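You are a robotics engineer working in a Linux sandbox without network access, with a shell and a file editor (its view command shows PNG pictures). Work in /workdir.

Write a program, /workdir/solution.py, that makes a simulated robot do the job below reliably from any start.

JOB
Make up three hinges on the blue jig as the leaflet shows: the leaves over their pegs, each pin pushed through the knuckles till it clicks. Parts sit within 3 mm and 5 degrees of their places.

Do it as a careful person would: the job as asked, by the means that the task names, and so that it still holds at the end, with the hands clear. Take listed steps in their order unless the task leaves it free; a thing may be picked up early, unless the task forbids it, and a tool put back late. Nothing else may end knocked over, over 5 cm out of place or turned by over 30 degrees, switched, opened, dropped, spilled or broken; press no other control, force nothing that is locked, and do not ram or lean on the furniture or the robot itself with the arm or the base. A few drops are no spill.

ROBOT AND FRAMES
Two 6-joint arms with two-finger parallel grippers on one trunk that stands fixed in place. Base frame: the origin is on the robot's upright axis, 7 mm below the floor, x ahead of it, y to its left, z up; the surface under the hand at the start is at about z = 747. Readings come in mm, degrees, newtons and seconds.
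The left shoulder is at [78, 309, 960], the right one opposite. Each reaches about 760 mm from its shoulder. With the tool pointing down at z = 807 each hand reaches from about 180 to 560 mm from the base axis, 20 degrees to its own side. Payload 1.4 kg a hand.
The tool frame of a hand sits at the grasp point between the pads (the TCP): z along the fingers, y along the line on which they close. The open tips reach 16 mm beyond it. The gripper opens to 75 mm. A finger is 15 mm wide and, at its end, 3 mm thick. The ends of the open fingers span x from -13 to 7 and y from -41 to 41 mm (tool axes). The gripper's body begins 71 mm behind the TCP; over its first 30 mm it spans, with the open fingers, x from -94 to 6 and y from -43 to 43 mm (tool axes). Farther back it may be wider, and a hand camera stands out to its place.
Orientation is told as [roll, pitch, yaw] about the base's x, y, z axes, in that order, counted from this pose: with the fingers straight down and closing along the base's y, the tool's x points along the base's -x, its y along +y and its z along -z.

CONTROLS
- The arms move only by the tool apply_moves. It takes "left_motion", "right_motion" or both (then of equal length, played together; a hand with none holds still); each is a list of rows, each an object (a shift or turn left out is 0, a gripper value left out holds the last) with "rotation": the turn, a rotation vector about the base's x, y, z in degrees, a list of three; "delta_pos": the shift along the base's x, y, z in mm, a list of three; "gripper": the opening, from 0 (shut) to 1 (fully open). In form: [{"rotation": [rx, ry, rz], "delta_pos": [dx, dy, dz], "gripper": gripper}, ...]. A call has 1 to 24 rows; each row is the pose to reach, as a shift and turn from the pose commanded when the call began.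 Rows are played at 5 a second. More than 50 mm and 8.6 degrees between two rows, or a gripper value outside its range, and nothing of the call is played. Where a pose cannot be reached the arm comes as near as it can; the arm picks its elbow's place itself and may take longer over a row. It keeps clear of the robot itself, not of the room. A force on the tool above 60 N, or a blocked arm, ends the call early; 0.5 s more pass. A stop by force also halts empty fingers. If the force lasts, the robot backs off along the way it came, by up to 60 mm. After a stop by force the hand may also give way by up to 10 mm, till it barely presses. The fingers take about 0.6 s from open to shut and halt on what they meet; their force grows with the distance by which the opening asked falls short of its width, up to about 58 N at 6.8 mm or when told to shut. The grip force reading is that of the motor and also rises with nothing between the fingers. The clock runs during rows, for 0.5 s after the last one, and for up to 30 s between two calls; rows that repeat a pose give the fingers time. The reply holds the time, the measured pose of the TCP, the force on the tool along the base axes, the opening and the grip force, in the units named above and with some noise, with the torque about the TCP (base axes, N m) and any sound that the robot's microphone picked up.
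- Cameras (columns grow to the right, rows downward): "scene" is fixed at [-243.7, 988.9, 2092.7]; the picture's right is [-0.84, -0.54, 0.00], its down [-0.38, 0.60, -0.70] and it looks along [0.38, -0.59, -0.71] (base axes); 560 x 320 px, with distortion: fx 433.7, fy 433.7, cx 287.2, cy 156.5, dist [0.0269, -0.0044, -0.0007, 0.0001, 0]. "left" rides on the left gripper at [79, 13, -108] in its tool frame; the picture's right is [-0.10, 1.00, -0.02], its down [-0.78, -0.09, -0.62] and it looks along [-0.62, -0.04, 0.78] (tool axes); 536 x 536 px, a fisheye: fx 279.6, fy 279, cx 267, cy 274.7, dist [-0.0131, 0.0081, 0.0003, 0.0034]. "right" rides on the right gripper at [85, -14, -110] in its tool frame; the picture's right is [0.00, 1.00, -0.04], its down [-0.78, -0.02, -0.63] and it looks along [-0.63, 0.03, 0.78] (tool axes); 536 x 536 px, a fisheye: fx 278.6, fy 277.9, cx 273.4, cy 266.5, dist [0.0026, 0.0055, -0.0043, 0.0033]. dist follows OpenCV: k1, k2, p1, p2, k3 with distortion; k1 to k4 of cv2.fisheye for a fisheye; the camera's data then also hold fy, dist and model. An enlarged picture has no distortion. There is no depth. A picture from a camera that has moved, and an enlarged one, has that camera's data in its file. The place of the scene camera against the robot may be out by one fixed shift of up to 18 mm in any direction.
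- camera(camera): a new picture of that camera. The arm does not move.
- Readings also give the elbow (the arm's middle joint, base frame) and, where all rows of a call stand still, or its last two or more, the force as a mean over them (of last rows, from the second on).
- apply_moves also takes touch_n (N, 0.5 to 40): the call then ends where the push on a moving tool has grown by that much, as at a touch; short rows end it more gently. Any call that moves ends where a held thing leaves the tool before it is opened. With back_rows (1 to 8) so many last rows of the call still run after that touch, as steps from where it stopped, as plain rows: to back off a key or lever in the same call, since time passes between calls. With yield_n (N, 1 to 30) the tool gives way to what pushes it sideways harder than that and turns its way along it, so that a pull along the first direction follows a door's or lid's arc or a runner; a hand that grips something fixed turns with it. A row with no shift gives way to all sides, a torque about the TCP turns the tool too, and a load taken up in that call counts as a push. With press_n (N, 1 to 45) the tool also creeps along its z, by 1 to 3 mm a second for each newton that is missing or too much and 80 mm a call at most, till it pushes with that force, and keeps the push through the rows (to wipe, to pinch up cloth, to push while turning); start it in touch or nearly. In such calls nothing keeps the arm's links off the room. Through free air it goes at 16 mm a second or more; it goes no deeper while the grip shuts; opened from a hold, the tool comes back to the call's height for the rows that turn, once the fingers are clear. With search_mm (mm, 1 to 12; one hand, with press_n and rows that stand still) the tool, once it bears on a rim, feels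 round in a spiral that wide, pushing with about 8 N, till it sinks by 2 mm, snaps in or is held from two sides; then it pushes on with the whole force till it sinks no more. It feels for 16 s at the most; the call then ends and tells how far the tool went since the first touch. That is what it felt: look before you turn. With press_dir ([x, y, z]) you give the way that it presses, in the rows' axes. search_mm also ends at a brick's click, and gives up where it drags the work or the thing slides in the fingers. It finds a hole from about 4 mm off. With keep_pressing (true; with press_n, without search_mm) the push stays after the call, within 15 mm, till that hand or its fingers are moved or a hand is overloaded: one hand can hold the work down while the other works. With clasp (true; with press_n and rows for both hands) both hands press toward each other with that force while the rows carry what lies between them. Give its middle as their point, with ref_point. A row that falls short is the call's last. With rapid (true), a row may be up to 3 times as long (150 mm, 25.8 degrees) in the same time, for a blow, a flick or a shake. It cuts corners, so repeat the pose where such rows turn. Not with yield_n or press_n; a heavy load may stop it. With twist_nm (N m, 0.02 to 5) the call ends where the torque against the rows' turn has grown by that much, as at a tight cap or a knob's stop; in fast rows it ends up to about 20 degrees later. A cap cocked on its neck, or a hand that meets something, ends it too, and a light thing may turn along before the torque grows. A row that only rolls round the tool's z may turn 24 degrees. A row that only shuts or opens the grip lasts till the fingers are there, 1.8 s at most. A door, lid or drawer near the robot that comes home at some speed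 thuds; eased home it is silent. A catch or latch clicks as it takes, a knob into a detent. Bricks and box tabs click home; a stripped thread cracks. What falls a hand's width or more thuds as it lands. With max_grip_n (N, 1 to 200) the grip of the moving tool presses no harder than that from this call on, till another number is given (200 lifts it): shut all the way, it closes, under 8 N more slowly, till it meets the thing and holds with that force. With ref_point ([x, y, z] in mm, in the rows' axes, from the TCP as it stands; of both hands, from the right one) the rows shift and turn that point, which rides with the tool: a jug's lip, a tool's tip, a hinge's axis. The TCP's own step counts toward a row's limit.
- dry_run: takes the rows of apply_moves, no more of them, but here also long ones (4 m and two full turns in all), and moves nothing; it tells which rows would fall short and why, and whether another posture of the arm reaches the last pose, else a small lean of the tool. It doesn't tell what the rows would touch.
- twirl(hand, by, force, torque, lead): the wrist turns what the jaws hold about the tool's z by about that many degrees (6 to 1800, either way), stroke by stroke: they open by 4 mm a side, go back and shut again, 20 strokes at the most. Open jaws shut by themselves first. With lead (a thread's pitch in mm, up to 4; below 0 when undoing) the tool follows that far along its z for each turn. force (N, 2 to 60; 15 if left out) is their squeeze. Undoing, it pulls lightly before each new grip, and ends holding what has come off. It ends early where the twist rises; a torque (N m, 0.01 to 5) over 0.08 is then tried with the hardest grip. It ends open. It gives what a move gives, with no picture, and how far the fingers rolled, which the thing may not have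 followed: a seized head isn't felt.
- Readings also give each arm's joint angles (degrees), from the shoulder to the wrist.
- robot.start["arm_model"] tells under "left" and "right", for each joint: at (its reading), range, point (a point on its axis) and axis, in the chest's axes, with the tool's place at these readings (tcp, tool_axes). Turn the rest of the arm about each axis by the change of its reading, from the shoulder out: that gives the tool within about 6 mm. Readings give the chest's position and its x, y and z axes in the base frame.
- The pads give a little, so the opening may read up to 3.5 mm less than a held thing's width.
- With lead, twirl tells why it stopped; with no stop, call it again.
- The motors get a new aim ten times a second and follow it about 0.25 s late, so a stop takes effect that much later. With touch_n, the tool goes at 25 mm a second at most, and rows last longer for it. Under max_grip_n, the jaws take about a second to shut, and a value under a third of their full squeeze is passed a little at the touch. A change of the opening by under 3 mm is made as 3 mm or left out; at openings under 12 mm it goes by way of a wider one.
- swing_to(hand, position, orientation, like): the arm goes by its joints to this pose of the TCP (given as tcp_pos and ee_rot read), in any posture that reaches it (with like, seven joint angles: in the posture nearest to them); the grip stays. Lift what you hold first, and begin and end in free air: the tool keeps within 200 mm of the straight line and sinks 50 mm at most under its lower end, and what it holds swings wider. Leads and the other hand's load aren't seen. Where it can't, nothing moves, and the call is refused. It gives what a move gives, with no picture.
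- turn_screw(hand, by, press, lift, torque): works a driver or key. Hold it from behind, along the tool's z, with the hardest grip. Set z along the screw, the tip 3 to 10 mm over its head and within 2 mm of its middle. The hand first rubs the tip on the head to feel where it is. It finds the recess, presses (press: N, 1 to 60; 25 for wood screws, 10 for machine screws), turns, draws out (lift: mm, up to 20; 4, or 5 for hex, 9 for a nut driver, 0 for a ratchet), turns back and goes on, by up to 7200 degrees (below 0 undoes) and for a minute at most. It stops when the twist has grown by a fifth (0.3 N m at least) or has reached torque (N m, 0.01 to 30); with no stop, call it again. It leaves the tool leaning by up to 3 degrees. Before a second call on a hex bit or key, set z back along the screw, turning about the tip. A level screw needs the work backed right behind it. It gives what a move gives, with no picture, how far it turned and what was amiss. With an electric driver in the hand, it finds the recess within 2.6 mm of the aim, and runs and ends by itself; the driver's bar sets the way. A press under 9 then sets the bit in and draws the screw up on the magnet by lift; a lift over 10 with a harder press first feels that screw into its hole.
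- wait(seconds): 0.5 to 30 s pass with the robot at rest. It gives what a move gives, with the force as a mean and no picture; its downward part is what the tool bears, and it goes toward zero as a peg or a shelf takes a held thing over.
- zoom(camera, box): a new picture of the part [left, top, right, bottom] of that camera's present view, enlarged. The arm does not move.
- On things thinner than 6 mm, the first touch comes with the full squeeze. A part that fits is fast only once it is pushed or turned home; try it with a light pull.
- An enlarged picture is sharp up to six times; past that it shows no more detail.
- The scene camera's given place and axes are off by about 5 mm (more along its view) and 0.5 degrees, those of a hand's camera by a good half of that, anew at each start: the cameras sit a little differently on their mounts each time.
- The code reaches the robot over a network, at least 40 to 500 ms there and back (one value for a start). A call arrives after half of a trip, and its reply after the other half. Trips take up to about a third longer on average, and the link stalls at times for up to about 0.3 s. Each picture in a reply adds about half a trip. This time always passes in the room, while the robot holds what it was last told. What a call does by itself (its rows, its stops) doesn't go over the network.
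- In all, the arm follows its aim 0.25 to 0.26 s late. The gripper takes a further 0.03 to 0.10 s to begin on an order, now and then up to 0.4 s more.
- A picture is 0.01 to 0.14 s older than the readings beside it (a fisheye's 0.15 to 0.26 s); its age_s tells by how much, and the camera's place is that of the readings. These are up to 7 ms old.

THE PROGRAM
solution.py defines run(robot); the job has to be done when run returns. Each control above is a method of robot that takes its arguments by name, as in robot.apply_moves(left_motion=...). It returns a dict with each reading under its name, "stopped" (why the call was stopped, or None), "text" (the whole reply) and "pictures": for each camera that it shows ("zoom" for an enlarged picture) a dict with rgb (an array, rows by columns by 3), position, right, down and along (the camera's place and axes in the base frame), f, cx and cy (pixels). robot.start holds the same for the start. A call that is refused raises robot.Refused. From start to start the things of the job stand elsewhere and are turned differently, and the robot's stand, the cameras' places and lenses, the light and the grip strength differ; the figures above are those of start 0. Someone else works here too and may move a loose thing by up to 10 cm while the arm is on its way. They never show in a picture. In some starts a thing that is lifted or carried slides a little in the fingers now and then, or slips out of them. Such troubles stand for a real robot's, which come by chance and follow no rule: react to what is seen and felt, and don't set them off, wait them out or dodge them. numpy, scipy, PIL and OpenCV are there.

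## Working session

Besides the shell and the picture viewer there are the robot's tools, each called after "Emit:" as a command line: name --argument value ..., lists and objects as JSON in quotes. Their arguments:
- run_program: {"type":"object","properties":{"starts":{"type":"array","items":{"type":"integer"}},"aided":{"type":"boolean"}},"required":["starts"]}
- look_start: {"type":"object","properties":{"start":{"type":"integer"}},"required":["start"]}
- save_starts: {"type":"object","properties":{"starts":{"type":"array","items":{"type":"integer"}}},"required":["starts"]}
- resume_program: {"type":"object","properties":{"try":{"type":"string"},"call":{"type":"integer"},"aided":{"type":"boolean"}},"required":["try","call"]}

Start 0 reads:
time: 0.0
left_tcp_pos: [281.4, 431.8, 971.1]
left_ee_rot: [0.6, 0.0, 0.0]
left_ft_force: [-0.1, 0.2, -0.7]
left_ft_torque: [-0.02, 0.01, 0.01]
left_finger_gap: 74.9
left_grip_force: 0.0
left_joint angles: [-26.1, 5.1, 0.0, 101.4, 73.3, 90.6, -26.1]
left_elbow: [99.0, 319.0, 1223.0]
right_tcp_pos: [236.4, -489.1, 971.8]
right_ee_rot: [-0.8, 0.1, 0.1]
right_ft_force: [0.9, -0.2, 0.9]
right_ft_torque: [-0.03, 0.0, -0.03]
right_finger_gap: 74.9
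right_grip_force: 0.2
right_joint angles: [-40.2, 3.6, 0.0, 102.8, 73.2, 90.7, -40.3]
right_elbow: [87.9, -324.1, 1222.9]
chest position: [-0.0, 0.1, 959.8]
chest axes: [[1.0, 0.0, 0.0], [0.0, 1.0, 0.0], [0.0, 0.0, 1.0]]
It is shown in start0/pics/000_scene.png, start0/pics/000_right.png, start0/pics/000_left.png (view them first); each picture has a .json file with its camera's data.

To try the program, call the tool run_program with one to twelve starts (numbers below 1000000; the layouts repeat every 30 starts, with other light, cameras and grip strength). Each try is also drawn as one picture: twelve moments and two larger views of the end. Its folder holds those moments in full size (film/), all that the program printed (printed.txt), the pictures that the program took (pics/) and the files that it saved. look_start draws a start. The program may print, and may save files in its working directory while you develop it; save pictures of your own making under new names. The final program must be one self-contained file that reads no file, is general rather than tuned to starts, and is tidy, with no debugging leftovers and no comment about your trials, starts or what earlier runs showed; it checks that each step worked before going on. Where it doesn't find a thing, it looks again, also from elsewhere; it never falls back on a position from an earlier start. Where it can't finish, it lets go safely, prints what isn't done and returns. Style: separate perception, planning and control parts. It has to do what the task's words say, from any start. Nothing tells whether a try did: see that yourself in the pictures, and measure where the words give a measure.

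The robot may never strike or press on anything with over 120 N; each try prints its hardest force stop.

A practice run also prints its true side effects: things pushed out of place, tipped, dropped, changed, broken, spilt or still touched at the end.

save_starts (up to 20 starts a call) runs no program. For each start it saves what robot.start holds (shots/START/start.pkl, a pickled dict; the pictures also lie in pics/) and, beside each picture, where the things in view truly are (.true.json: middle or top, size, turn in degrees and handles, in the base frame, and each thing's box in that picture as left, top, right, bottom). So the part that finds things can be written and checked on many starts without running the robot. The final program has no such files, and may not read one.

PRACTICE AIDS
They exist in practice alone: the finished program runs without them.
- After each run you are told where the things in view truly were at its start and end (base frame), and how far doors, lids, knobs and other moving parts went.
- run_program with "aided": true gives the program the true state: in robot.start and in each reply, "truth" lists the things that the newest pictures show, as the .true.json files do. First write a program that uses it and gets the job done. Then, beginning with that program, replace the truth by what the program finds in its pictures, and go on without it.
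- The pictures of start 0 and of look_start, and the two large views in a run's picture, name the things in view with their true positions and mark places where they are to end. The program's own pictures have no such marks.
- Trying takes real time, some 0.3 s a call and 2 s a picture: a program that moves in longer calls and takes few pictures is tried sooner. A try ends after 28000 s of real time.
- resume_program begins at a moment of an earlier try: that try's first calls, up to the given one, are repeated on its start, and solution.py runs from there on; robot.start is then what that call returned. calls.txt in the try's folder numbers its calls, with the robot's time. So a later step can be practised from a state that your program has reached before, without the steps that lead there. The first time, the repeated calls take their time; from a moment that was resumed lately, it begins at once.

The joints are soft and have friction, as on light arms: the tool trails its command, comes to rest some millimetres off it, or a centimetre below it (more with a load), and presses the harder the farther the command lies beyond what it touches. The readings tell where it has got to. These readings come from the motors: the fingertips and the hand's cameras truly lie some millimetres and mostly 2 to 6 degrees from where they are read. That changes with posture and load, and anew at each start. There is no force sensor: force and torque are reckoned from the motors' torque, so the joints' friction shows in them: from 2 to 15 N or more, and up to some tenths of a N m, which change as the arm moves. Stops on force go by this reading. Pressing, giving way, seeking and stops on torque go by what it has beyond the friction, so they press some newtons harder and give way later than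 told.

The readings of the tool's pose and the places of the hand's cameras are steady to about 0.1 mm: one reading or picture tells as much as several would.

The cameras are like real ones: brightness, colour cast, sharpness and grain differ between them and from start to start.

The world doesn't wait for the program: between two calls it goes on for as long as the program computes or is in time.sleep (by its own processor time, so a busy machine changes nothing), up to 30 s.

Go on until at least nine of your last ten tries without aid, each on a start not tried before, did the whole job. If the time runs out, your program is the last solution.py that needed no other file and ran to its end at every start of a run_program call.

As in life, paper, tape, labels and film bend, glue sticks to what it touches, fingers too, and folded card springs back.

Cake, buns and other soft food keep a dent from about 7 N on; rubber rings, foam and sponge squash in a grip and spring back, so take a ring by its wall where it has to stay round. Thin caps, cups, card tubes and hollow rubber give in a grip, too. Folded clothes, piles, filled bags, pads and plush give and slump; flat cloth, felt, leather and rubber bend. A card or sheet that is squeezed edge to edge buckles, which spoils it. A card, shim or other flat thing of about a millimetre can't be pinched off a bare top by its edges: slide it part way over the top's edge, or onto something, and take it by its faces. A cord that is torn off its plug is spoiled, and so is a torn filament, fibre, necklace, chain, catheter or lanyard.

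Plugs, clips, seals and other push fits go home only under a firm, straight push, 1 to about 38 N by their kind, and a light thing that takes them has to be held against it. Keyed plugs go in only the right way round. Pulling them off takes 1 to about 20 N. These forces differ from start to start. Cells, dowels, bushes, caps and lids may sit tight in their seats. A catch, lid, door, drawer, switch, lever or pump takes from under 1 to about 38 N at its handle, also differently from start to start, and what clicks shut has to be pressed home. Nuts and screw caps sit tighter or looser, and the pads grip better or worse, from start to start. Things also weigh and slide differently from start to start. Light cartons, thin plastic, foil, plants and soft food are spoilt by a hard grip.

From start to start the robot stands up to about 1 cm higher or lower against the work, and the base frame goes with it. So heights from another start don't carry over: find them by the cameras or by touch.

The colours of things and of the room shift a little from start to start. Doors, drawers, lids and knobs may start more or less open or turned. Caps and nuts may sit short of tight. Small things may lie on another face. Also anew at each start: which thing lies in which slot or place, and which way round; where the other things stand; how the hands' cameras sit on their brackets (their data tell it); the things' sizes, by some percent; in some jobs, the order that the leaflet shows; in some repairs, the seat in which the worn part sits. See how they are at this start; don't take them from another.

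```bash
cd /workdir; ls -laR . | head -50; cat start0/pics/*.json; nproc; free -g
```

```text
.:
total 16
drwxr-xr-x  4 agent agent 4096 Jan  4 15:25 .
drwxr-xr-x 22 root  root  4096 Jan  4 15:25 ..
drwxr-xr-x  2 agent agent 4096 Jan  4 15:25 pics
drwxr-xr-x  3 agent agent 4096 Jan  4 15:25 start0

./pics:
total 8
drwxr-xr-x 2 agent agent 4096 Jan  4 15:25 .
drwxr-xr-x 4 agent agent 4096 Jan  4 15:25 ..

./start0:
total 12
drwxr-xr-x 3 agent agent 4096 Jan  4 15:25 .
drwxr-xr-x 4 agent agent 4096 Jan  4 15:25 ..
drwxr-xr-x 2 agent agent 4096 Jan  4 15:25 pics

./start0/pics:
total 1020
drwxr-xr-x 2 agent agent   4096 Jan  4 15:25 .
drwxr-xr-x 3 agent agent   4096 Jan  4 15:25 ..
-rw-r--r-- 1 agent agent    271 Jan  1  1970 000_left.json
-rw-r--r-- 1 agent agent 360557 Jan  1  1970 000_left.png
-rw-r--r-- 1 agent agent    272 Jan  1  1970 000_right.json
-rw-r--r-- 1 agent agent 394204 Jan  1  1970 000_right.png
-rw-r--r-- 1 agent agent    276 Jan  1  1970 000_scene.json
-rw-r--r-- 1 agent agent 261064 Jan  1  1970 000_scene.png
{"position": [203.0, 443.1, 1080.1], "right": [0.0969, 0.9947, 0.034], "down": [0.7757, -0.0969, 0.6236], "along": [0.6236, -0.0341, -0.781], "f": 279.6, "cx": 267.0, "cy": 274.7, "fy": 279.0, "dist": [-0.0131, 0.0081, 0.0003, 0.0034], "model": "fisheye", "age_s": 0.179}{"position": [151.9, -502.2, 1082.5], "right": [-0.0032, 0.9998, 0.0218], "down": [0.7805, -0.0111, 0.625], "along": [0.6251, 0.019, -0.7803], "f": 278.6, "cx": 273.4, "cy": 266.5, "fy": 277.9, "dist": [0.0026, 0.0055, -0.0043, 0.0033], "model": "fisheye", "age_s": 0.236}{"position": [-243.7, 988.9, 2092.7], "right": [-0.8447, -0.5353, 0.0], "down": [-0.3817, 0.6024, -0.701], "along": [0.3752, -0.5921, -0.7132], "f": 433.7, "cx": 287.2, "cy": 156.5, "fy": 433.7, "dist": [0.0269, -0.0044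, -0.0007, 0.0001, 0], "model": "radial", "age_s": 0.065}2
               total        used        free      shared  buff/cache   available
Mem:               3           0           3           0           0           3
Swap:              0           0           0
```

View /workdir/start0/pics/000_scene.png

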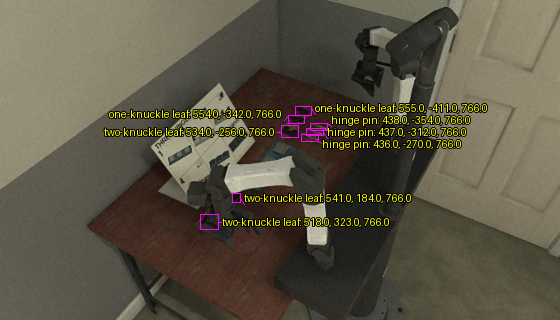

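View /workdir/start0/pics/000_right.png

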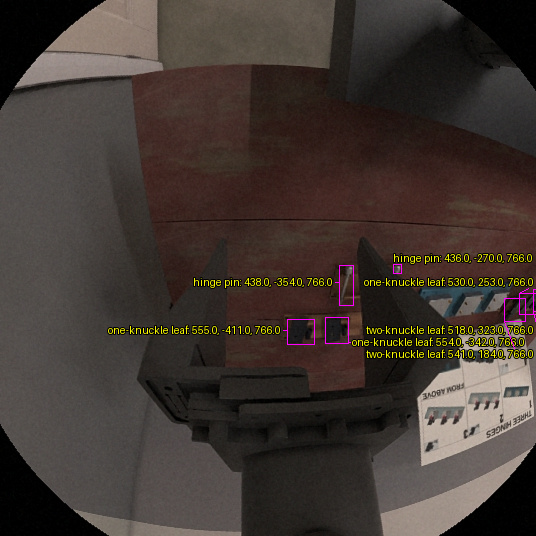

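View /workdir/start0/pics/000_left.png

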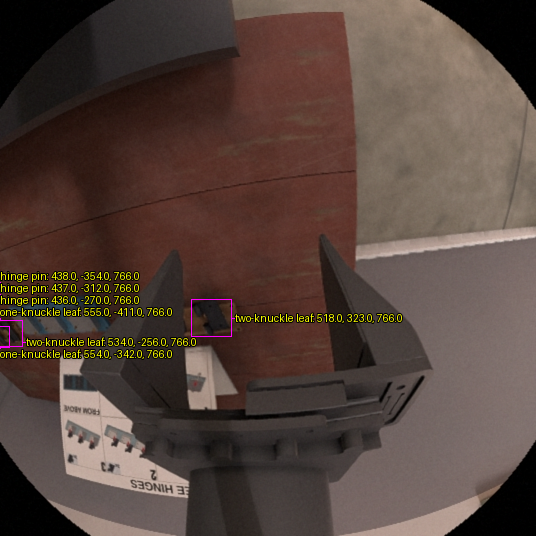

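Emit:
save_starts --starts '[0,1,2,3,4,5,6,7,8,9,10,11,12,13,14,15,16,17,18,19]'

```text
shots/0: start.pkl, pics/000_scene.true.json, pics/000_right.true.json, pics/000_left.true.json
shots/1: start.pkl, pics/000_scene.true.json, pics/000_right.true.json, pics/000_left.true.json
shots/2: start.pkl, pics/000_scene.true.json, pics/000_right.true.json, pics/000_left.true.json
shots/3: start.pkl, pics/000_scene.true.json, pics/000_right.true.json, pics/000_left.true.json
shots/4: start.pkl, pics/000_scene.true.json, pics/000_right.true.json, pics/000_left.true.json
shots/5: start.pkl, pics/000_scene.true.json, pics/000_right.true.json, pics/000_left.true.json
shots/6: start.pkl, pics/000_scene.true.json, pics/000_right.true.json, pics/000_left.true.json
shots/7: start.pkl, pics/000_scene.true.json, pics/000_right.true.json, pics/000_left.true.json
shots/8: start.pkl, pics/000_scene.true.json, pics/000_right.true.json, pics/000_left.true.json
shots/9: start.pkl, pics/000_scene.true.json, pics/000_right.true.json, pics/000_left.true.json
shots/10: start.pkl, pics/000_scene.true.json, pics/000_right.true.json, pics/000_left.true.json
shots/11: start.pkl, pics/000_scene.true.json, pics/000_right.true.json, pics/000_left.true.json
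shots/12: start.pkl, pics/000_scene.true.json, pics/000_right.true.json, pics/000_left.true.json
shots/13: start.pkl, pics/000_scene.true.json, pics/000_right.true.json, pics/000_left.true.json
shots/14: start.pkl, pics/000_scene.true.json, pics/000_right.true.json, pics/000_left.true.json
shots/15: start.pkl, pics/000_scene.true.json, pics/000_right.true.json, pics/000_left.true.json
shots/16: start.pkl, pics/000_scene.true.json, pics/000_right.true.json, pics/000_left.true.json
shots/17: start.pkl, pics/000_scene.true.json, pics/000_right.true.json, pics/000_left.true.json
shots/18: start.pkl, pics/000_scene.true.json, pics/000_right.true.json, pics/000_left.true.json
shots/19: start.pkl, pics/000_scene.true.json, pics/000_right.true.json, pics/000_left.true.json
```

Emit:
look_start --start 1

```text
time: 0.0
left_tcp_pos: [283.6, 426.3, 1003.6]
left_ee_rot: [0.6, 0.3, -0.1]
left_ft_force: [-0.3, 0.5, 0.0]
left_ft_torque: [0.02, 0.03, 0.02]
left_finger_gap: 75.0
left_grip_force: 0.0
left_joint angles: [-24.8, 5.3, 0.0, 93.7, 81.0, 90.7, -24.9]
left_elbow: [100.2, 319.1, 1223.2]
right_tcp_pos: [233.1, -495.4, 968.1]
right_ee_rot: [-0.4, -0.1, 0.0]
right_ft_force: [-0.4, -0.8, -0.6]
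right_ft_torque: [0.01, 0.05, 0.01]
right_finger_gap: 75.0
right_grip_force: 0.1
right_joint angles: [-41.8, 4.1, 0.0, 103.1, 72.6, 90.3, -41.8]
right_elbow: [89.0, -326.0, 1223.0]
chest position: [-0.1, -0.0, 960.2]
chest axes: [[1.0, 0.0, 0.0], [0.0, 1.0, 0.0], [0.0, 0.0, 1.0]]
pictures: runs/002_start1/pics/000_scene.png, runs/002_start1/pics/000_right.png, runs/002_start1/pics/000_left.png
```

```bash
cd /workdir; cat shots/0/pics/*.true.json; python3 -c "
import pickle
d=pickle.load(open('shots/0/start.pkl','rb'))
for k,v in d.items():
    if k=='pictures':
        for c,p in v.items(): print(c,{a:(b.shape if a=='rgb' else b) for a,b in p.items()})
    else: print(k,v)
"; python3 -V; pip list 2>/dev/null; which gcc g++ cc
```

```text
{"time_s": 0.0, "things": [{"name": "two-knuckle leaf", "centre": [534.0, -256.0, 766.0], "size": [41.0, 11.0, 71.0], "yaw": -93.0, "tilt": 90, "foot_top_z": [760.0, 771.0], "box": [-4, 320, 22, 346]}, {"name": "one-knuckle leaf", "centre": [530.0, 253.0, 766.0], "size": [41.0, 11.0, 71.0], "yaw": -100.0, "tilt": 90, "foot_top_z": [760.0, 771.0]}, {"name": "two-knuckle leaf", "centre": [518.0, 323.0, 766.0], "size": [41.0, 11.0, 71.0], "yaw": -83.0, "tilt": 90, "foot_top_z": [760.0, 771.0], "box": [191, 299, 231, 336]}, {"name": "one-knuckle leaf", "centre": [554.0, -342.0, 766.0], "size": [41.0, 11.0, 71.0], "yaw": -78.0, "tilt": 90, "foot_top_z": [760.0, 771.0], "box": [-12, 326, 9, 347]}, {"name": "two-knuckle leaf", "centre": [541.0, 184.0, 766.0], "size": [41.0, 11.0, 71.0], "yaw": -89.0, "tilt": 90, "foot_top_z": [760.0, 771.0]}, {"name": "one-knuckle leaf", "centre": [555.0, -411.0, 766.0], "size": [41.0, 11.0, 71.0], "yaw": -93.0, "tilt": 90, "foot_top_z": [760.0, 771.0], "box": [-22, 327, -3, 346]}, {"name": "hinge pin", "centre":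 [436.0, -270.0, 766.0], "size": [11.0, 11.0, 82.0], "yaw": -89.0, "tilt": 90, "foot_top_z": [760.0, 772.0], "box": [-26, 291, -6, 317]}, {"name": "hinge pin", "centre": [437.0, -312.0, 766.0], "size": [11.0, 11.0, 82.0], "yaw": -89.0, "tilt": 90, "foot_top_z": [760.0, 772.0], "box": [-32, 292, -13, 318]}, {"name": "hinge pin", "centre": [438.0, -354.0, 766.0], "size": [11.0, 11.0, 82.0], "yaw": -89.0, "tilt": 90, "foot_top_z": [760.0, 772.0], "box": [-38, 294, -19, 319]}]}{"time_s": 0.0, "things": [{"name": "two-knuckle leaf", "centre": [534.0, -256.0, 766.0], "size": [41.0, 11.0, 71.0], "yaw": -93.0, "tilt": 90, "foot_top_z": [760.0, 771.0]}, {"name": "one-knuckle leaf", "centre": [530.0, 253.0, 766.0], "size": [41.0, 11.0, 71.0], "yaw": -100.0, "tilt": 90, "foot_top_z": [760.0, 771.0], "box": [519, 293, 537, 314]}, {"name": "two-knuckle leaf", "centre": [518.0, 323.0, 766.0], "size": [41.0, 11.0, 71.0], "yaw": -83.0, "tilt": 90, "foot_top_z": [760.0, 771.0], "box": [533, 289, 551, 311]}, {"name": "one-knuckle leaf", "centre": [554.0, -342.0, 766.0], "size": [41.0, 11.0, 71.0], "yaw": -78.0, "tilt": 90, "foot_top_z": [760.0, 771.0], "box": [325, 317, 348, 343]}, {"name": "two-knuckle leaf", "centre": [541.0, 184.0, 766.0], "size": [41.0, 11.0, 71.0], "yaw": -89.0, "tilt": 90, "foot_top_z": [760.0, 771.0], "box": [504, 298, 525, 321]}, {"name": "one-knuckle leaf", "centre": [555.0, -411.0, 766.0], "size": [41.0, 11.0, 71.0], "yaw": -93.0, "tilt": 90, "foot_top_z": [760.0, 771.0], "box": [287, 319, 314, 344]}, {"name": "hinge pin", "centre": [436.0, -270.0, 766.0], "size": [11.0, 11.0, 82.0], "yaw": -89.0, "tilt": 90, "foot_top_z": [760.0, 772.0], "box": [393, 264, 401, 273]}, {"name": "hinge pin", "centre": [437.0, -312.0, 766.0], "size": [11.0, 11.0, 82.0], "yaw": -89.0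, "tilt": 90, "foot_top_z": [760.0, 772.0]}, {"name": "hinge pin", "centre": [438.0, -354.0, 766.0], "size": [11.0, 11.0, 82.0], "yaw": -89.0, "tilt": 90, "foot_top_z": [760.0, 772.0], "box": [339, 265, 353, 305]}]}{"time_s": 0.0, "things": [{"name": "two-knuckle leaf", "centre": [534.0, -256.0, 766.0], "size": [41.0, 11.0, 71.0], "yaw": -93.0, "tilt": 90, "foot_top_z": [760.0, 771.0], "box": [281, 125, 298, 137]}, {"name": "one-knuckle leaf", "centre": [530.0, 253.0, 766.0], "size": [41.0, 11.0, 71.0], "yaw": -100.0, "tilt": 90, "foot_top_z": [760.0, 771.0]}, {"name": "two-knuckle leaf", "centre": [518.0, 323.0, 766.0], "size": [41.0, 11.0, 71.0], "yaw": -83.0, "tilt": 90, "foot_top_z": [760.0, 771.0], "box": [200, 214, 218, 229]}, {"name": "one-knuckle leaf", "centre": [554.0, -342.0, 766.0], "size": [41.0, 11.0, 71.0], "yaw": -78.0, "tilt": 90, "foot_top_z": [760.0, 771.0], "box": [288, 115, 304, 123]}, {"name": "two-knuckle leaf", "centre": [541.0, 184.0, 766.0], "size": [41.0, 11.0, 71.0], "yaw": -89.0, "tilt": 90, "foot_top_z": [760.0, 771.0], "box": [232, 193, 240, 202]}, {"name": "one-knuckle leaf", "centre": [555.0, -411.0, 766.0], "size": [41.0, 11.0, 71.0], "yaw": -93.0, "tilt": 90, "foot_top_z": [760.0, 771.0], "box": [295, 106, 311, 115]}, {"name": "hinge pin", "centre": [436.0, -270.0, 766.0], "size": [11.0, 11.0, 82.0], "yaw": -89.0, "tilt": 90, "foot_top_z": [760.0, 772.0], "box": [301, 134, 318, 141]}, {"name": "hinge pin", "centre": [437.0, -312.0, 766.0], "size": [11.0, 11.0, 82.0], "yaw": -89.0, "tilt": 90, "foot_top_z": [760.0, 772.0], "box": [306, 128, 323, 135]}, {"name": "hinge pin", "centre": [438.0, -354.0, 766.0], "size": [11.0, 11.0, 82.0], "yaw": -89.0, "tilt": 90, "foot_top_z": [760.0, 772.0], "box": [310, 123, 327, 130]}]}stopped None
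text time: 0.0
left_tcp_pos: [281.4, 431.8, 971.1]
left_ee_rot: [0.6, 0.0, 0.0]
left_ft_force: [-0.1, 0.2, -0.7]
left_ft_torque: [-0.02, 0.01, 0.01]
left_finger_gap: 74.9
left_grip_force: 0.0
left_joint angles: [-26.1, 5.1, 0.0, 101.4, 73.3, 90.6, -26.1]
left_elbow: [99.0, 319.0, 1223.0]
right_tcp_pos: [236.4, -489.1, 971.8]
right_ee_rot: [-0.8, 0.1, 0.1]
right_ft_force: [0.9, -0.2, 0.9]
right_ft_torque: [-0.03, 0.0, -0.03]
right_finger_gap: 74.9
right_grip_force: 0.2
right_joint angles: [-40.2, 3.6, 0.0, 102.8, 73.2, 90.7, -40.3]
right_elbow: [87.9, -324.1, 1222.9]
chest position: [-0.0, 0.1, 959.8]
chest axes: [[1.0, 0.0, 0.0], [0.0, 1.0, 0.0], [0.0, 0.0, 1.0]]
time 0.0
left_tcp_pos [281.4, 431.8, 971.1]
left_ee_rot [0.6, 0.0, 0.0]
left_ft_force [-0.1, 0.2, -0.7]
left_ft_torque [-0.02, 0.01, 0.01]
left_finger_gap 74.9
left_grip_force 0.0
left_joint angles [-26.1, 5.1, 0.0, 101.4, 73.3, 90.6, -26.1]
left_elbow [99.0, 319.0, 1223.0]
right_tcp_pos [236.4, -489.1, 971.8]
right_ee_rot [-0.8, 0.1, 0.1]
right_ft_force [0.9, -0.2, 0.9]
right_ft_torque [-0.03, 0.0, -0.03]
right_finger_gap 74.9
right_grip_force 0.2
right_joint angles [-40.2, 3.6, 0.0, 102.8, 73.2, 90.7, -40.3]
right_elbow [87.9, -324.1, 1222.9]
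chest position [-0.0, 0.1, 959.8]
chest axes [[1.0, 0.0, 0.0], [0.0, 1.0, 0.0], [0.0, 0.0, 1.0]]
scene {'position': array([-243.7,  988.9, 2092.7]), 'right': array([-0.8447, -0.5353,  0.    ]), 'down': array([-0.3817,  0.6024, -0.701 ]), 'along': array([ 0.3752, -0.5921, -0.7132]), 'f': 433.7, 'cx': 287.2, 'cy': 156.5, 'fy': 433.7, 'dist': array([ 0.0269, -0.0044, -0.0007,  0.0001,  0.    ]), 'model': 'radial', 'age_s': 0.065, 'rgb': (320, 560, 3)}
right {'position': array([ 151.9, -502.2, 1082.5]), 'right': array([-0.0032,  0.9998,  0.0218]), 'down': array([ 0.7805, -0.0111,  0.625 ]), 'along': array([ 0.6251,  0.019 , -0.7803]), 'f': 278.6, 'cx': 273.4, 'cy': 266.5, 'fy': 277.9, 'dist': array([ 0.0026,  0.0055, -0.0043,  0.0033]), 'model': 'fisheye', 'age_s': 0.236, 'rgb': (536, 536, 3)}
left {'position': array([ 203. ,  443.1, 1080.1]), 'right': array([0.0969, 0.9947, 0.034 ]), 'down': array([ 0.7757, -0.0969,  0.6236]), 'along': array([ 0.6236, -0.0341, -0.781 ]), 'f': 279.6, 'cx': 267.0, 'cy': 274.7, 'fy': 279.0, 'dist': array([-0.0131,  0.0081,  0.0003,  0.0034]), 'model': 'fisheye', 'age_s': 0.179, 'rgb': (536, 536, 3)}
arm_model {'left': {'at': [-26.08, 5.08, 0.0, 101.36, 73.32, 90.59, -26.09], 'range': [[-148.0, 173.0], [-88.0, 118.0], [0.0, 0.0], [2.0, 175.0], [-88.0, 88.0], [2.0, 178.0], [-118.0, 118.0]], 'point': [[60.0, 300.0, -40.9], [78.0, 308.8, 0.0], [78.0, 308.8, 0.0], [99.0, 319.0, 263.0], [325.3, 429.8, 251.2], [361.0, 447.3, 177.4], [325.5, 430.4, 141.9]], 'axis': [[0.0, 0.0, -1.0], [-0.4396, 0.8982, 0.0], [0.0, 0.0, 0.0], [-0.4396, 0.8982, 0.0], [-0.4396, 0.8982, 0.0], [0.8982, 0.4396, 0.0042], [0.0007, -0.0111, 0.9999]], 'slides': [False, False, False, False, False, False, False], 'tcp': [281.4, 431.8, 10.9], 'tool_axes': [[-1.0, 0.0002, 0.0007], [0.0002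, 0.9999, 0.0111], [-0.0007, 0.0111, -0.9999]]}, 'right': {'at': [-40.24, 3.57, 0.0, 102.8, 73.19, 90.67, -40.32], 'range': [[-148.0, 173.0], [-88.0, 118.0], [0.0, 0.0], [2.0, 175.0], [-88.0, 88.0], [2.0, 178.0], [-118.0, 118.0]], 'point': [[60.0, -300.0, -40.9], [75.3, -312.9, 0.0], [75.3, -312.9, 0.0], [87.8, -323.5, 263.5], [280.2, -486.3, 252.0], [310.7, -512.2, 178.3], [280.5, -487.2, 142.7]], 'axis': [[0.0, 0.0, 1.0], [0.646, 0.7633, 0.0], [0.0, 0.0, 0.0], [0.646, 0.7633, 0.0], [0.646, 0.7633, 0.0], [-0.7633, 0.646, -0.0075], [-0.0018, -0.0137, -0.9999]], 'slides': [False, False, False, False, False, False, False], 'tcp': [236.3, -489.0, 11.8], 'tool_axes': [[-1.0, -0.0012, 0.0018], [-0.0012, 0.9999, -0.0137], [-0.0018, -0.0137, -0.9999]]}}
Python 3.13.15which: no gcc in (/usr/local/sbin:/usr/local/bin:/usr/sbin:/usr/bin:/sbin:/bin)
which: no g++ in (/usr/local/sbin:/usr/local/bin:/usr/sbin:/usr/bin:/sbin:/bin)
which: no cc in (/usr/local/sbin:/usr/local/bin:/usr/sbin:/usr/bin:/sbin:/bin)
```

View /workdir/runs/002_start1/pics/000_scene.png

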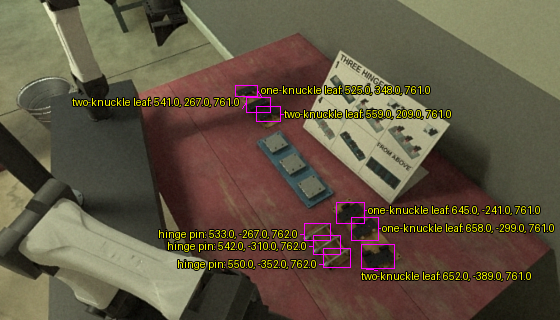

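```bash
cd /workdir; cat > /tmp/a.py <<'E'
import pickle,json,glob,numpy as np
from PIL import Image
ims=[]
for s in range(20):
    d=pickle.load(open(f'shots/{s}/start.pkl','rb'))
    t=json.load(open(f'shots/{s}/pics/000_scene.true.json'))
    print(s,d['left_tcp_pos'],d['right_tcp_pos'],d['pictures']['scene']['position'],d['pictures']['scene']['f'],d['pictures']['scene']['rgb'].shape,d['pictures']['left']['rgb'].shape,d['pictures']['left']['f'])
    for th in t['things']: print('    ',th['name'],th['centre'],th['size'],th['yaw'],th.get('tilt'),th['foot_top_z'],[k for k in th if k not in('name','centre','size','yaw','tilt','foot_top_z','box')])
    ims.append(d['pictures']['scene']['rgb'])
M=np.vstack([np.hstack(ims[i*3:i*3+3]) for i in range(4)])
Image.fromarray(M).save('/tmp/m.png')
E
python3 /tmp/a.py; python3 -c "
import cv2,scipy,numpy,PIL;print(cv2.__version__,scipy.__version__,numpy.__version__,PIL.__version__)"; python3 -c "import matplotlib"; python3 -c "import torch"; python3 -c "import mujoco"
```

```text
0 [281.4, 431.8, 971.1] [236.4, -489.1, 971.8] [-243.7  988.9 2092.7] 433.7 (320, 560, 3) (536, 536, 3) 279.6
     two-knuckle leaf [534.0, -256.0, 766.0] [41.0, 11.0, 71.0] -93.0 90 [760.0, 771.0] []
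     one-knuckle leaf [530.0, 253.0, 766.0] [41.0, 11.0, 71.0] -100.0 90 [760.0, 771.0] []
     two-knuckle leaf [518.0, 323.0, 766.0] [41.0, 11.0, 71.0] -83.0 90 [760.0, 771.0] []
     one-knuckle leaf [554.0, -342.0, 766.0] [41.0, 11.0, 71.0] -78.0 90 [760.0, 771.0] []
     two-knuckle leaf [541.0, 184.0, 766.0] [41.0, 11.0, 71.0] -89.0 90 [760.0, 771.0] []
     one-knuckle leaf [555.0, -411.0, 766.0] [41.0, 11.0, 71.0] -93.0 90 [760.0, 771.0] []
     hinge pin [436.0, -270.0, 766.0] [11.0, 11.0, 82.0] -89.0 90 [760.0, 772.0] []
     hinge pin [437.0, -312.0, 766.0] [11.0, 11.0, 82.0] -89.0 90 [760.0, 772.0] []
     hinge pin [438.0, -354.0, 766.0] [11.0, 11.0, 82.0] -89.0 90 [760.0, 772.0] []
1 [283.6, 426.3, 1003.6] [233.1, -495.4, 968.1] [ 314.4 -622.3 1645.7] 348.7 (320, 560, 3) (536, 536, 3) 272.1
     two-knuckle leaf [652.0, -389.0, 761.0] [43.0, 12.0, 74.0] 87.0 90 [755.0, 767.0] []
     one-knuckle leaf [645.0, -241.0, 761.0] [43.0, 12.0, 74.0] -78.0 90 [755.0, 767.0] []
     two-knuckle leaf [541.0, 267.0, 761.0] [43.0, 12.0, 74.0] -78.0 90 [755.0, 767.0] []
     one-knuckle leaf [658.0, -299.0, 761.0] [43.0, 12.0, 74.0] -79.0 90 [755.0, 767.0] []
     two-knuckle leaf [559.0, 209.0, 761.0] [43.0, 12.0, 74.0] -79.0 90 [755.0, 767.0] []
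     one-knuckle leaf [525.0, 348.0, 761.0] [43.0, 12.0, 74.0] 99.0 90 [755.0, 767.0] []
     hinge pin [533.0, -267.0, 762.0] [12.0, 12.0, 85.0] -78.0 90 [755.0, 768.0] []
     hinge pin [542.0, -310.0, 762.0] [12.0, 12.0, 85.0] -78.0 90 [755.0, 768.0] []
     hinge pin [550.0, -352.0, 762.0] [12.0, 12.0, 85.0] -78.0 90 [755.0, 768.0] []
2 [293.1, 412.5, 957.7] [286.7, -171.1, 987.2] [ 393.8  551.5 1595.5] 351.3 (320, 560, 3) (536, 536, 3) 283.5
     two-knuckle leaf [496.0, -286.0, 751.0] [42.0, 11.0, 73.0] -107.0 90 [745.0, 757.0] []
     one-knuckle leaf [585.0, 292.0, 751.0] [42.0, 11.0, 73.0] -87.0 90 [746.0, 757.0] []
     two-knuckle leaf [568.0, 213.0, 751.0] [42.0, 11.0, 73.0] -99.0 90 [746.0, 757.0] []
     one-knuckle leaf [485.0, -377.0, 751.0] [42.0, 11.0, 73.0] -82.0 90 [746.0, 757.0] []
     two-knuckle leaf [548.0, 145.0, 751.0] [42.0, 11.0, 73.0] -92.0 90 [746.0, 757.0] []
     one-knuckle leaf [468.0, -456.0, 751.0] [42.0, 11.0, 73.0] -93.0 90 [745.0, 757.0] []
     hinge pin [373.0, -285.0, 752.0] [11.0, 11.0, 84.0] -99.0 90 [745.0, 758.0] []
     hinge pin [367.0, -327.0, 752.0] [11.0, 11.0, 84.0] -99.0 90 [745.0, 758.0] []
     hinge pin [360.0, -370.0, 752.0] [11.0, 11.0, 84.0] -99.0 90 [745.0, 758.0] []
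3 [189.0, 526.3, 984.9] [306.9, -378.7, 985.1] [ 232.6 -413.7 1669.6] 348.7 (320, 560, 3) (536, 536, 3) 264.1
     two-knuckle leaf [442.0, 485.0, 755.0] [42.0, 11.0, 72.0] -73.0 90 [749.0, 761.0] []
     one-knuckle leaf [576.0, -69.0, 755.0] [42.0, 11.0, 72.0] -83.0 90 [749.0, 761.0] []
     two-knuckle leaf [474.0, 430.0, 755.0] [42.0, 11.0, 72.0] -79.0 90 [749.0, 761.0] []
     one-knuckle leaf [582.0, -150.0, 755.0] [42.0, 11.0, 72.0] -79.0 90 [749.0, 761.0] []
     two-knuckle leaf [487.0, 359.0, 755.0] [42.0, 11.0, 72.0] -79.0 90 [749.0, 761.0] []
     one-knuckle leaf [595.0, -221.0, 755.0] [42.0, 11.0, 72.0] -79.0 90 [749.0, 761.0] []
     hinge pin [457.0, -105.0, 755.0] [11.0, 11.0, 83.0] -79.0 90 [749.0, 762.0] []
     hinge pin [465.0, -146.0, 755.0] [11.0, 11.0, 83.0] -79.0 90 [749.0, 762.0] []
     hinge pin [473.0, -189.0, 755.0] [11.0, 11.0, 83.0] -79.0 90 [749.0, 762.0] []
4 [266.8, 455.4, 972.9] [307.1, -127.4, 972.7] [ 429.1  747.  1462.2] 429.2 (320, 560, 3) (536, 536, 3) 261.0
     two-knuckle leaf [628.0, 279.0, 766.0] [41.0, 11.0, 71.0] -101.0 90 [760.0, 772.0] []
     one-knuckle leaf [512.0, -300.0, 766.0] [41.0, 11.0, 71.0] -101.0 90 [760.0, 772.0] []
     two-knuckle leaf [591.0, 207.0, 766.0] [41.0, 11.0, 71.0] -85.0 90 [760.0, 772.0] []
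     one-knuckle leaf [498.0, -371.0, 766.0] [41.0, 11.0, 71.0] -101.0 90 [760.0, 772.0] []
     two-knuckle leaf [595.0, 134.0, 766.0] [41.0, 11.0, 71.0] -96.0 90 [760.0, 772.0] []
     one-knuckle leaf [484.0, -441.0, 766.0] [41.0, 11.0, 71.0] -101.0 90 [760.0, 772.0] []
     hinge pin [399.0, -283.0, 766.0] [11.0, 11.0, 82.0] -101.0 90 [760.0, 772.0] []
     hinge pin [391.0, -324.0, 766.0] [11.0, 11.0, 82.0] -101.0 90 [760.0, 772.0] []
     hinge pin [383.0, -364.0, 766.0] [11.0, 11.0, 82.0] -101.0 90 [760.0, 772.0] []
5 [261.9, 205.6, 1034.4] [296.6, -403.2, 972.7] [  19.5  828.8 1391.7] 402.5 (320, 560, 3) (536, 536, 3) 247.9
     two-knuckle leaf [419.0, 527.0, 769.0] [45.0, 12.0, 78.0] -76.0 90 [763.0, 775.0] []
     one-knuckle leaf [426.0, 457.0, 769.0] [45.0, 12.0, 78.0] -67.0 90 [763.0, 775.0] []
     two-knuckle leaf [561.0, -54.0, 769.0] [45.0, 12.0, 78.0] -72.0 90 [763.0, 775.0] []
     one-knuckle leaf [574.0, -119.0, 769.0] [45.0, 12.0, 78.0] -74.0 90 [763.0, 775.0] []
     two-knuckle leaf [442.0, 388.0, 769.0] [45.0, 12.0, 78.0] -76.0 90 [763.0, 775.0] []
     one-knuckle leaf [596.0, -185.0, 769.0] [45.0, 12.0, 78.0] -76.0 90 [763.0, 775.0] []
     hinge pin [450.0, -74.0, 770.0] [12.0, 12.0, 90.0] -76.0 90 [763.0, 777.0] []
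     hinge pin [461.0, -119.0, 770.0] [12.0, 12.0, 90.0] -76.0 90 [763.0, 777.0] []
     hinge pin [473.0, -164.0, 770.0] [12.0, 12.0, 90.0] -76.0 90 [763.0, 777.0] []
     hinge leaflet [655.0, 252.0, 876.0] [401.0, 184.0, 253.0] -77.0 0 [750.0, 1003.0] []
6 [290.0, 419.1, 966.5] [336.8, -282.5, 969.2] [ 238.9  516.9 1636.2] 331.0 (320, 560, 3) (536, 536, 3) 260.9
     two-knuckle leaf [523.0, 383.0, 761.0] [43.0, 12.0, 73.0] -92.0 90 [756.0, 767.0] []
     one-knuckle leaf [541.0, 298.0, 761.0] [43.0, 12.0, 73.0] -82.0 90 [756.0, 767.0] []
     two-knuckle leaf [581.0, -283.0, 761.0] [43.0, 12.0, 73.0] 84.0 90 [756.0, 767.0] []
     one-knuckle leaf [576.0, -358.0, 761.0] [43.0, 12.0, 73.0] 91.0 90 [756.0, 767.0] []
     two-knuckle leaf [560.0, -216.0, 761.0] [43.0, 12.0, 73.0] 78.0 90 [756.0, 767.0] []
     one-knuckle leaf [531.0, 231.0, 761.0] [43.0, 12.0, 73.0] 101.0 90 [756.0, 767.0] []
     hinge pin [450.0, -217.0, 762.0] [12.0, 12.0, 85.0] -87.0 90 [755.0, 768.0] []
     hinge pin [453.0, -260.0, 762.0] [12.0, 12.0, 85.0] -87.0 90 [756.0, 768.0] []
     hinge pin [455.0, -304.0, 762.0] [12.0, 12.0, 85.0] -87.0 90 [756.0, 768.0] []
7 [284.8, 427.5, 957.6] [233.5, -496.1, 993.6] [  66.   508.1 1603.5] 327.6 (320, 560, 3) (536, 536, 3) 270.3
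     two-knuckle leaf [580.0, 214.0, 749.0] [44.0, 12.0, 75.0] -98.0 90 [743.0, 755.0] []
     one-knuckle leaf [536.0, -364.0, 749.0] [44.0, 12.0, 75.0] -94.0 90 [743.0, 755.0] []
     two-knuckle leaf [569.0, 153.0, 749.0] [44.0, 12.0, 75.0] -94.0 90 [743.0, 755.0] []
     one-knuckle leaf [543.0, -429.0, 749.0] [44.0, 12.0, 75.0] -85.0 90 [743.0, 755.0] []
     two-knuckle leaf [574.0, 90.0, 749.0] [44.0, 12.0, 75.0] -96.0 90 [743.0, 755.0] []
     one-knuckle leaf [527.0, -508.0, 749.0] [44.0, 12.0, 75.0] -94.0 90 [743.0, 755.0] []
     hinge pin [421.0, -359.0, 750.0] [12.0, 12.0, 87.0] -94.0 90 [743.0, 756.0] []
     hinge pin [418.0, -404.0, 750.0] [12.0, 12.0, 87.0] -94.0 90 [743.0, 756.0] []
     hinge pin [416.0, -448.0, 750.0] [12.0, 12.0, 87.0] -94.0 90 [743.0, 756.0] []
8 [311.0, 122.4, 958.5] [268.6, -451.4, 990.8] [ 389.9 -608.6 1613.4] 367.8 (320, 560, 3) (536, 536, 3) 262.8
     two-knuckle leaf [624.0, -131.0, 750.0] [45.0, 12.0, 77.0] -67.0 90 [744.0, 756.0] []
     one-knuckle leaf [514.0, 433.0, 750.0] [45.0, 12.0, 77.0] -97.0 90 [744.0, 756.0] []
     two-knuckle leaf [530.0, 361.0, 750.0] [45.0, 12.0, 77.0] -77.0 90 [744.0, 756.0] []
     one-knuckle leaf [647.0, -206.0, 750.0] [45.0, 12.0, 77.0] -89.0 90 [744.0, 756.0] []
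     two-knuckle leaf [534.0, 292.0, 750.0] [45.0, 12.0, 77.0] -78.0 90 [744.0, 756.0] []
     one-knuckle leaf [660.0, -284.0, 750.0] [45.0, 12.0, 77.0] -78.0 90 [744.0, 756.0] []
     hinge pin [517.0, -169.0, 751.0] [12.0, 12.0, 90.0] -78.0 90 [744.0, 758.0] []
     hinge pin [527.0, -214.0, 751.0] [12.0, 12.0, 90.0] -78.0 90 [744.0, 758.0] []
     hinge pin [536.0, -259.0, 751.0] [12.0, 12.0, 90.0] -78.0 90 [744.0, 758.0] []
9 [319.9, 92.5, 972.1] [234.2, -491.4, 991.9] [-883.9 1288.8 1969.5] 429.4 (320, 560, 3) (536, 536, 3) 249.1
     two-knuckle leaf [497.0, 329.0, 764.0] [44.0, 12.0, 76.0] -78.0 90 [758.0, 770.0] []
     one-knuckle leaf [534.0, 199.0, 764.0] [44.0, 12.0, 76.0] -85.0 90 [758.0, 770.0] []
     two-knuckle leaf [523.0, 260.0, 764.0] [44.0, 12.0, 76.0] -83.0 90 [758.0, 770.0] []
     one-knuckle leaf [636.0, -318.0, 764.0] [44.0, 12.0, 76.0] -78.0 90 [758.0, 770.0] []
     two-knuckle leaf [645.0, -398.0, 764.0] [44.0, 12.0, 76.0] -70.0 90 [758.0, 770.0] []
     one-knuckle leaf [624.0, -236.0, 764.0] [44.0, 12.0, 76.0] -91.0 90 [758.0, 770.0] []
     hinge pin [509.0, -273.0, 765.0] [12.0, 12.0, 88.0] -78.0 90 [759.0, 772.0] []
     hinge pin [519.0, -318.0, 765.0] [12.0, 12.0, 88.0] -78.0 90 [759.0, 772.0] []
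     hinge pin [528.0, -361.0, 765.0] [12.0, 12.0, 88.0] -78.0 90 [759.0, 772.0] []
10 [286.7, 430.0, 961.5] [232.3, -495.5, 961.8] [  38.1 -446.3 1693.8] 289.7 (320, 560, 3) (536, 536, 3) 261.2
     two-knuckle leaf [644.0, -328.0, 756.0] [42.0, 12.0, 73.0] -69.0 90 [750.0, 761.0] []
     one-knuckle leaf [641.0, -234.0, 756.0] [42.0, 12.0, 73.0] -90.0 90 [750.0, 761.0] []
     two-knuckle leaf [553.0, 258.0, 756.0] [42.0, 12.0, 73.0] -87.0 90 [750.0, 761.0] []
     one-knuckle leaf [532.0, 348.0, 756.0] [42.0, 12.0, 73.0] -95.0 90 [750.0, 761.0] []
     two-knuckle leaf [553.0, 189.0, 756.0] [42.0, 12.0, 73.0] -80.0 90 [750.0, 761.0] []
     one-knuckle leaf [657.0, -392.0, 756.0] [42.0, 12.0, 73.0] -80.0 90 [750.0, 761.0] []
     hinge pin [520.0, -274.0, 756.0] [12.0, 12.0, 85.0] -80.0 90 [750.0, 763.0] []
     hinge pin [527.0, -316.0, 756.0] [12.0, 12.0, 85.0] -80.0 90 [750.0, 763.0] []
     hinge pin [528.0, -351.0, 756.0] [12.0, 12.0, 85.0] -78.0 90 [750.0, 763.0] []
11 [281.2, 179.6, 997.4] [279.1, -437.8, 996.8] [ 155.6 -529.3 1612.6] 329.6 (320, 560, 3) (536, 536, 3) 281.5
     two-knuckle leaf [454.0, 476.0, 755.0] [42.0, 12.0, 73.0] -60.0 90 [749.0, 760.0] []
     one-knuckle leaf [596.0, -84.0, 755.0] [42.0, 12.0, 73.0] -82.0 90 [749.0, 760.0] []
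     two-knuckle leaf [639.0, -233.0, 755.0] [42.0, 12.0, 73.0] 88.0 90 [749.0, 760.0] []
     one-knuckle leaf [455.0, 403.0, 755.0] [42.0, 12.0, 73.0] -67.0 90 [749.0, 760.0] []
     two-knuckle leaf [479.0, 339.0, 755.0] [42.0, 12.0, 73.0] -76.0 90 [749.0, 760.0] []
     one-knuckle leaf [601.0, -152.0, 755.0] [42.0, 12.0, 73.0] 113.0 90 [749.0, 760.0] []
     hinge pin [480.0, -125.0, 755.0] [12.0, 12.0, 84.0] -76.0 90 [749.0, 761.0] []
     hinge pin [490.0, -167.0, 755.0] [12.0, 12.0, 84.0] -76.0 90 [749.0, 761.0] []
     hinge pin [501.0, -208.0, 755.0] [12.0, 12.0, 84.0] -76.0 90 [749.0, 761.0] []
12 [245.6, 480.1, 964.5] [276.8, -445.8, 997.5] [  85.7  552.7 1607.6] 317.8 (320, 560, 3) (536, 536, 3) 265.7
     two-knuckle leaf [534.0, 362.0, 757.0] [43.0, 12.0, 74.0] -77.0 90 [752.0, 763.0] []
     one-knuckle leaf [547.0, -234.0, 757.0] [43.0, 12.0, 74.0] -88.0 90 [752.0, 763.0] []
     two-knuckle leaf [528.0, 284.0, 757.0] [43.0, 12.0, 74.0] -88.0 90 [752.0, 763.0] []
     one-knuckle leaf [547.0, -296.0, 757.0] [43.0, 12.0, 74.0] -97.0 90 [752.0, 763.0] []
     two-knuckle leaf [531.0, 212.0, 757.0] [43.0, 12.0, 74.0] -88.0 90 [752.0, 763.0] []
     one-knuckle leaf [553.0, -378.0, 757.0] [43.0, 12.0, 74.0] -88.0 90 [752.0, 763.0] []
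     hinge pin [433.0, -241.0, 758.0] [12.0, 12.0, 85.0] -88.0 90 [752.0, 764.0] []
     hinge pin [434.0, -285.0, 758.0] [12.0, 12.0, 85.0] -88.0 90 [752.0, 764.0] []
     hinge pin [436.0, -329.0, 758.0] [12.0, 12.0, 85.0] -88.0 90 [752.0, 764.0] []
13 [303.8, 138.6, 958.1] [342.7, -507.5, 956.8] [-317.   651.5 2212. ] 429.4 (320, 560, 3) (536, 536, 3) 252.5
     two-knuckle leaf [538.0, 346.0, 750.0] [42.0, 12.0, 73.0] -86.0 90 [745.0, 756.0] []
     one-knuckle leaf [569.0, -228.0, 750.0] [42.0, 12.0, 73.0] -90.0 90 [745.0, 756.0] []
     two-knuckle leaf [543.0, 274.0, 750.0] [42.0, 12.0, 73.0] -86.0 90 [745.0, 756.0] []
     one-knuckle leaf [582.0, -314.0, 750.0] [42.0, 12.0, 73.0] -86.0 90 [745.0, 756.0] []
     two-knuckle leaf [548.0, 202.0, 750.0] [42.0, 12.0, 73.0] -86.0 90 [745.0, 756.0] []
     one-knuckle leaf [586.0, -386.0, 750.0] [42.0, 12.0, 73.0] -86.0 90 [745.0, 756.0] []
     hinge pin [463.0, -254.0, 751.0] [12.0, 12.0, 85.0] -86.0 90 [745.0, 757.0] []
     hinge pin [465.0, -297.0, 751.0] [12.0, 12.0, 85.0] -86.0 90 [745.0, 757.0] []
     hinge pin [468.0, -341.0, 751.0] [12.0, 12.0, 85.0] -86.0 90 [745.0, 757.0] []
14 [312.6, 361.7, 959.9] [249.3, -333.0, 963.8] [-449.   934.7 1905.8] 429.4 (320, 560, 3) (536, 536, 3) 250.1
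     two-knuckle leaf [584.0, 187.0, 757.0] [41.0, 11.0, 71.0] -117.0 90 [751.0, 763.0] []
     one-knuckle leaf [450.0, -394.0, 757.0] [41.0, 11.0, 71.0] -92.0 90 [751.0, 763.0] []
     two-knuckle leaf [576.0, 97.0, 757.0] [41.0, 11.0, 71.0] -103.0 90 [751.0, 763.0] []
     one-knuckle leaf [555.0, 15.0, 757.0] [41.0, 11.0, 71.0] 79.0 90 [751.0, 763.0] []
     two-knuckle leaf [437.0, -546.0, 757.0] [41.0, 11.0, 71.0] -84.0 90 [751.0, 763.0] []
     one-knuckle leaf [437.0, -460.0, 757.0] [41.0, 11.0, 71.0] 86.0 90 [751.0, 763.0] []
     hinge pin [344.0, -386.0, 757.0] [11.0, 11.0, 82.0] -103.0 90 [751.0, 763.0] []
     hinge pin [335.0, -427.0, 757.0] [11.0, 11.0, 82.0] -103.0 90 [751.0, 763.0] []
     hinge pin [325.0, -467.0, 757.0] [11.0, 11.0, 82.0] -103.0 90 [751.0, 763.0] []
15 [299.9, 146.0, 966.4] [263.4, -459.4, 966.0] [-720.7 1086.8 1534.1] 429.4 (320, 560, 3) (536, 536, 3) 242.6
     two-knuckle leaf [635.0, -276.0, 759.0] [41.0, 11.0, 71.0] 94.0 90 [753.0, 765.0] []
     one-knuckle leaf [589.0, -132.0, 759.0] [41.0, 11.0, 71.0] -76.0 90 [753.0, 765.0] []
     two-knuckle leaf [465.0, 370.0, 759.0] [41.0, 11.0, 71.0] -76.0 90 [753.0, 765.0] []
     one-knuckle leaf [606.0, -202.0, 759.0] [41.0, 11.0, 71.0] -76.0 90 [753.0, 765.0] []
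     two-knuckle leaf [475.0, 284.0, 759.0] [41.0, 11.0, 71.0] -95.0 90 [753.0, 765.0] []
     one-knuckle leaf [457.0, 431.0, 759.0] [41.0, 11.0, 71.0] 110.0 90 [753.0, 765.0] []
     hinge pin [479.0, -165.0, 759.0] [11.0, 11.0, 82.0] -76.0 90 [753.0, 765.0] []
     hinge pin [489.0, -205.0, 759.0] [11.0, 11.0, 82.0] -76.0 90 [753.0, 765.0] []
     hinge pin [499.0, -246.0, 759.0] [11.0, 11.0, 82.0] -76.0 90 [753.0, 765.0] []
16 [297.1, 152.1, 973.8] [269.2, -455.4, 1010.1] [ 485.9  602.1 1556. ] 353.7 (320, 560, 3) (536, 536, 3) 268.3
     two-knuckle leaf [605.0, 328.0, 766.0] [42.0, 11.0, 72.0] -97.0 90 [761.0, 772.0] []
     one-knuckle leaf [545.0, -254.0, 766.0] [42.0, 11.0, 72.0] -95.0 90 [761.0, 772.0] []
     two-knuckle leaf [597.0, 256.0, 766.0] [42.0, 11.0, 72.0] -97.0 90 [761.0, 772.0] []
     one-knuckle leaf [534.0, -319.0, 766.0] [42.0, 11.0, 72.0] -79.0 90 [761.0, 772.0] []
     two-knuckle leaf [597.0, 174.0, 766.0] [42.0, 11.0, 72.0] -94.0 90 [761.0, 772.0] []
     one-knuckle leaf [516.0, -413.0, 766.0] [42.0, 11.0, 72.0] -107.0 90 [761.0, 772.0] []
     hinge pin [421.0, -249.0, 767.0] [11.0, 11.0, 84.0] -97.0 90 [760.0, 773.0] []
     hinge pin [416.0, -291.0, 767.0] [11.0, 11.0, 84.0] -97.0 90 [760.0, 773.0] []
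     hinge pin [411.0, -333.0, 767.0] [11.0, 11.0, 84.0] -97.0 90 [760.0, 773.0] []
17 [253.4, 98.4, 1020.7] [240.5, -484.6, 965.6] [ 101.1 -584.8 1592.9] 302.8 (320, 560, 3) (536, 536, 3) 244.9
     two-knuckle leaf [596.0, -237.0, 760.0] [41.0, 11.0, 71.0] 105.0 90 [754.0, 765.0] []
     one-knuckle leaf [456.0, 348.0, 760.0] [41.0, 11.0, 71.0] 116.0 90 [754.0, 765.0] []
     two-knuckle leaf [484.0, 279.0, 760.0] [41.0, 11.0, 71.0] -75.0 90 [754.0, 765.0] []
     one-knuckle leaf [631.0, -304.0, 760.0] [41.0, 11.0, 71.0] -67.0 90 [754.0, 765.0] []
     two-knuckle leaf [502.0, 209.0, 760.0] [41.0, 11.0, 71.0] -75.0 90 [754.0, 765.0] []
     one-knuckle leaf [651.0, -372.0, 760.0] [41.0, 11.0, 71.0] -73.0 90 [754.0, 765.0] []
     hinge pin [506.0, -257.0, 760.0] [11.0, 11.0, 82.0] -75.0 90 [754.0, 766.0] []
     hinge pin [516.0, -297.0, 760.0] [11.0, 11.0, 82.0] -75.0 90 [754.0, 766.0] []
     hinge pin [527.0, -338.0, 760.0] [11.0, 11.0, 82.0] -75.0 90 [754.0, 766.0] []
18 [267.4, 60.4, 990.8] [355.3, -259.2, 958.6] [ 129.6  208.2 1740.5] 353.7 (320, 560, 3) (536, 536, 3) 255.0
     two-knuckle leaf [573.0, -337.0, 751.0] [41.0, 11.0, 71.0] 96.0 90 [746.0, 757.0] []
     one-knuckle leaf [503.0, 223.0, 751.0] [41.0, 11.0, 71.0] -69.0 90 [746.0, 757.0] []
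     two-knuckle leaf [504.0, 380.0, 751.0] [41.0, 11.0, 71.0] 93.0 90 [746.0, 757.0] []
     one-knuckle leaf [566.0, -265.0, 751.0] [41.0, 11.0, 71.0] -84.0 90 [746.0, 757.0] []
     two-knuckle leaf [559.0, -197.0, 751.0] [41.0, 11.0, 71.0] -82.0 90 [746.0, 757.0] []
     one-knuckle leaf [496.0, 293.0, 751.0] [41.0, 11.0, 71.0] -82.0 90 [746.0, 757.0] []
     hinge pin [439.0, -224.0, 751.0] [11.0, 11.0, 82.0] -83.0 90 [745.0, 757.0] []
     hinge pin [444.0, -266.0, 751.0] [11.0, 11.0, 82.0] -83.0 90 [745.0, 757.0] []
     hinge pin [449.0, -308.0, 751.0] [11.0, 11.0, 82.0] -83.0 90 [745.0, 757.0] []
19 [296.0, 150.9, 1002.6] [284.6, -429.5, 971.1] [ 221.9  707.  1447.5] 409.5 (320, 560, 3) (536, 536, 3) 250.2
     two-knuckle leaf [533.0, 392.0, 765.0] [42.0, 12.0, 73.0] -91.0 90 [760.0, 771.0] []
     one-knuckle leaf [616.0, -173.0, 765.0] [42.0, 12.0, 73.0] -91.0 90 [760.0, 771.0] []
     two-knuckle leaf [546.0, 325.0, 765.0] [42.0, 12.0, 73.0] -97.0 90 [760.0, 771.0] []
     one-knuckle leaf [627.0, -242.0, 765.0] [42.0, 12.0, 73.0] -95.0 90 [760.0, 771.0] []
     two-knuckle leaf [556.0, 264.0, 765.0] [42.0, 12.0, 73.0] -98.0 90 [760.0, 771.0] []
     one-knuckle leaf [638.0, -327.0, 765.0] [42.0, 12.0, 73.0] -81.0 90 [760.0, 771.0] []
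     hinge pin [503.0, -207.0, 766.0] [12.0, 12.0, 84.0] -81.0 90 [759.0, 772.0] []
     hinge pin [510.0, -249.0, 766.0] [12.0, 12.0, 84.0] -81.0 90 [759.0, 772.0] []
     hinge pin [516.0, -292.0, 766.0] [12.0, 12.0, 84.0] -81.0 90 [760.0, 772.0] []
4.12.0 1.16.1 2.3.5 12.3.0Traceback (most recent call last):
  File "<string>", line 1, in <module>
    import matplotlib
ModuleNotFoundError: No module named 'matplotlib'
Traceback (most recent call last):
  File "<string>", line 1, in <module>
    import torch
ModuleNotFoundError: No module named 'torch'
```

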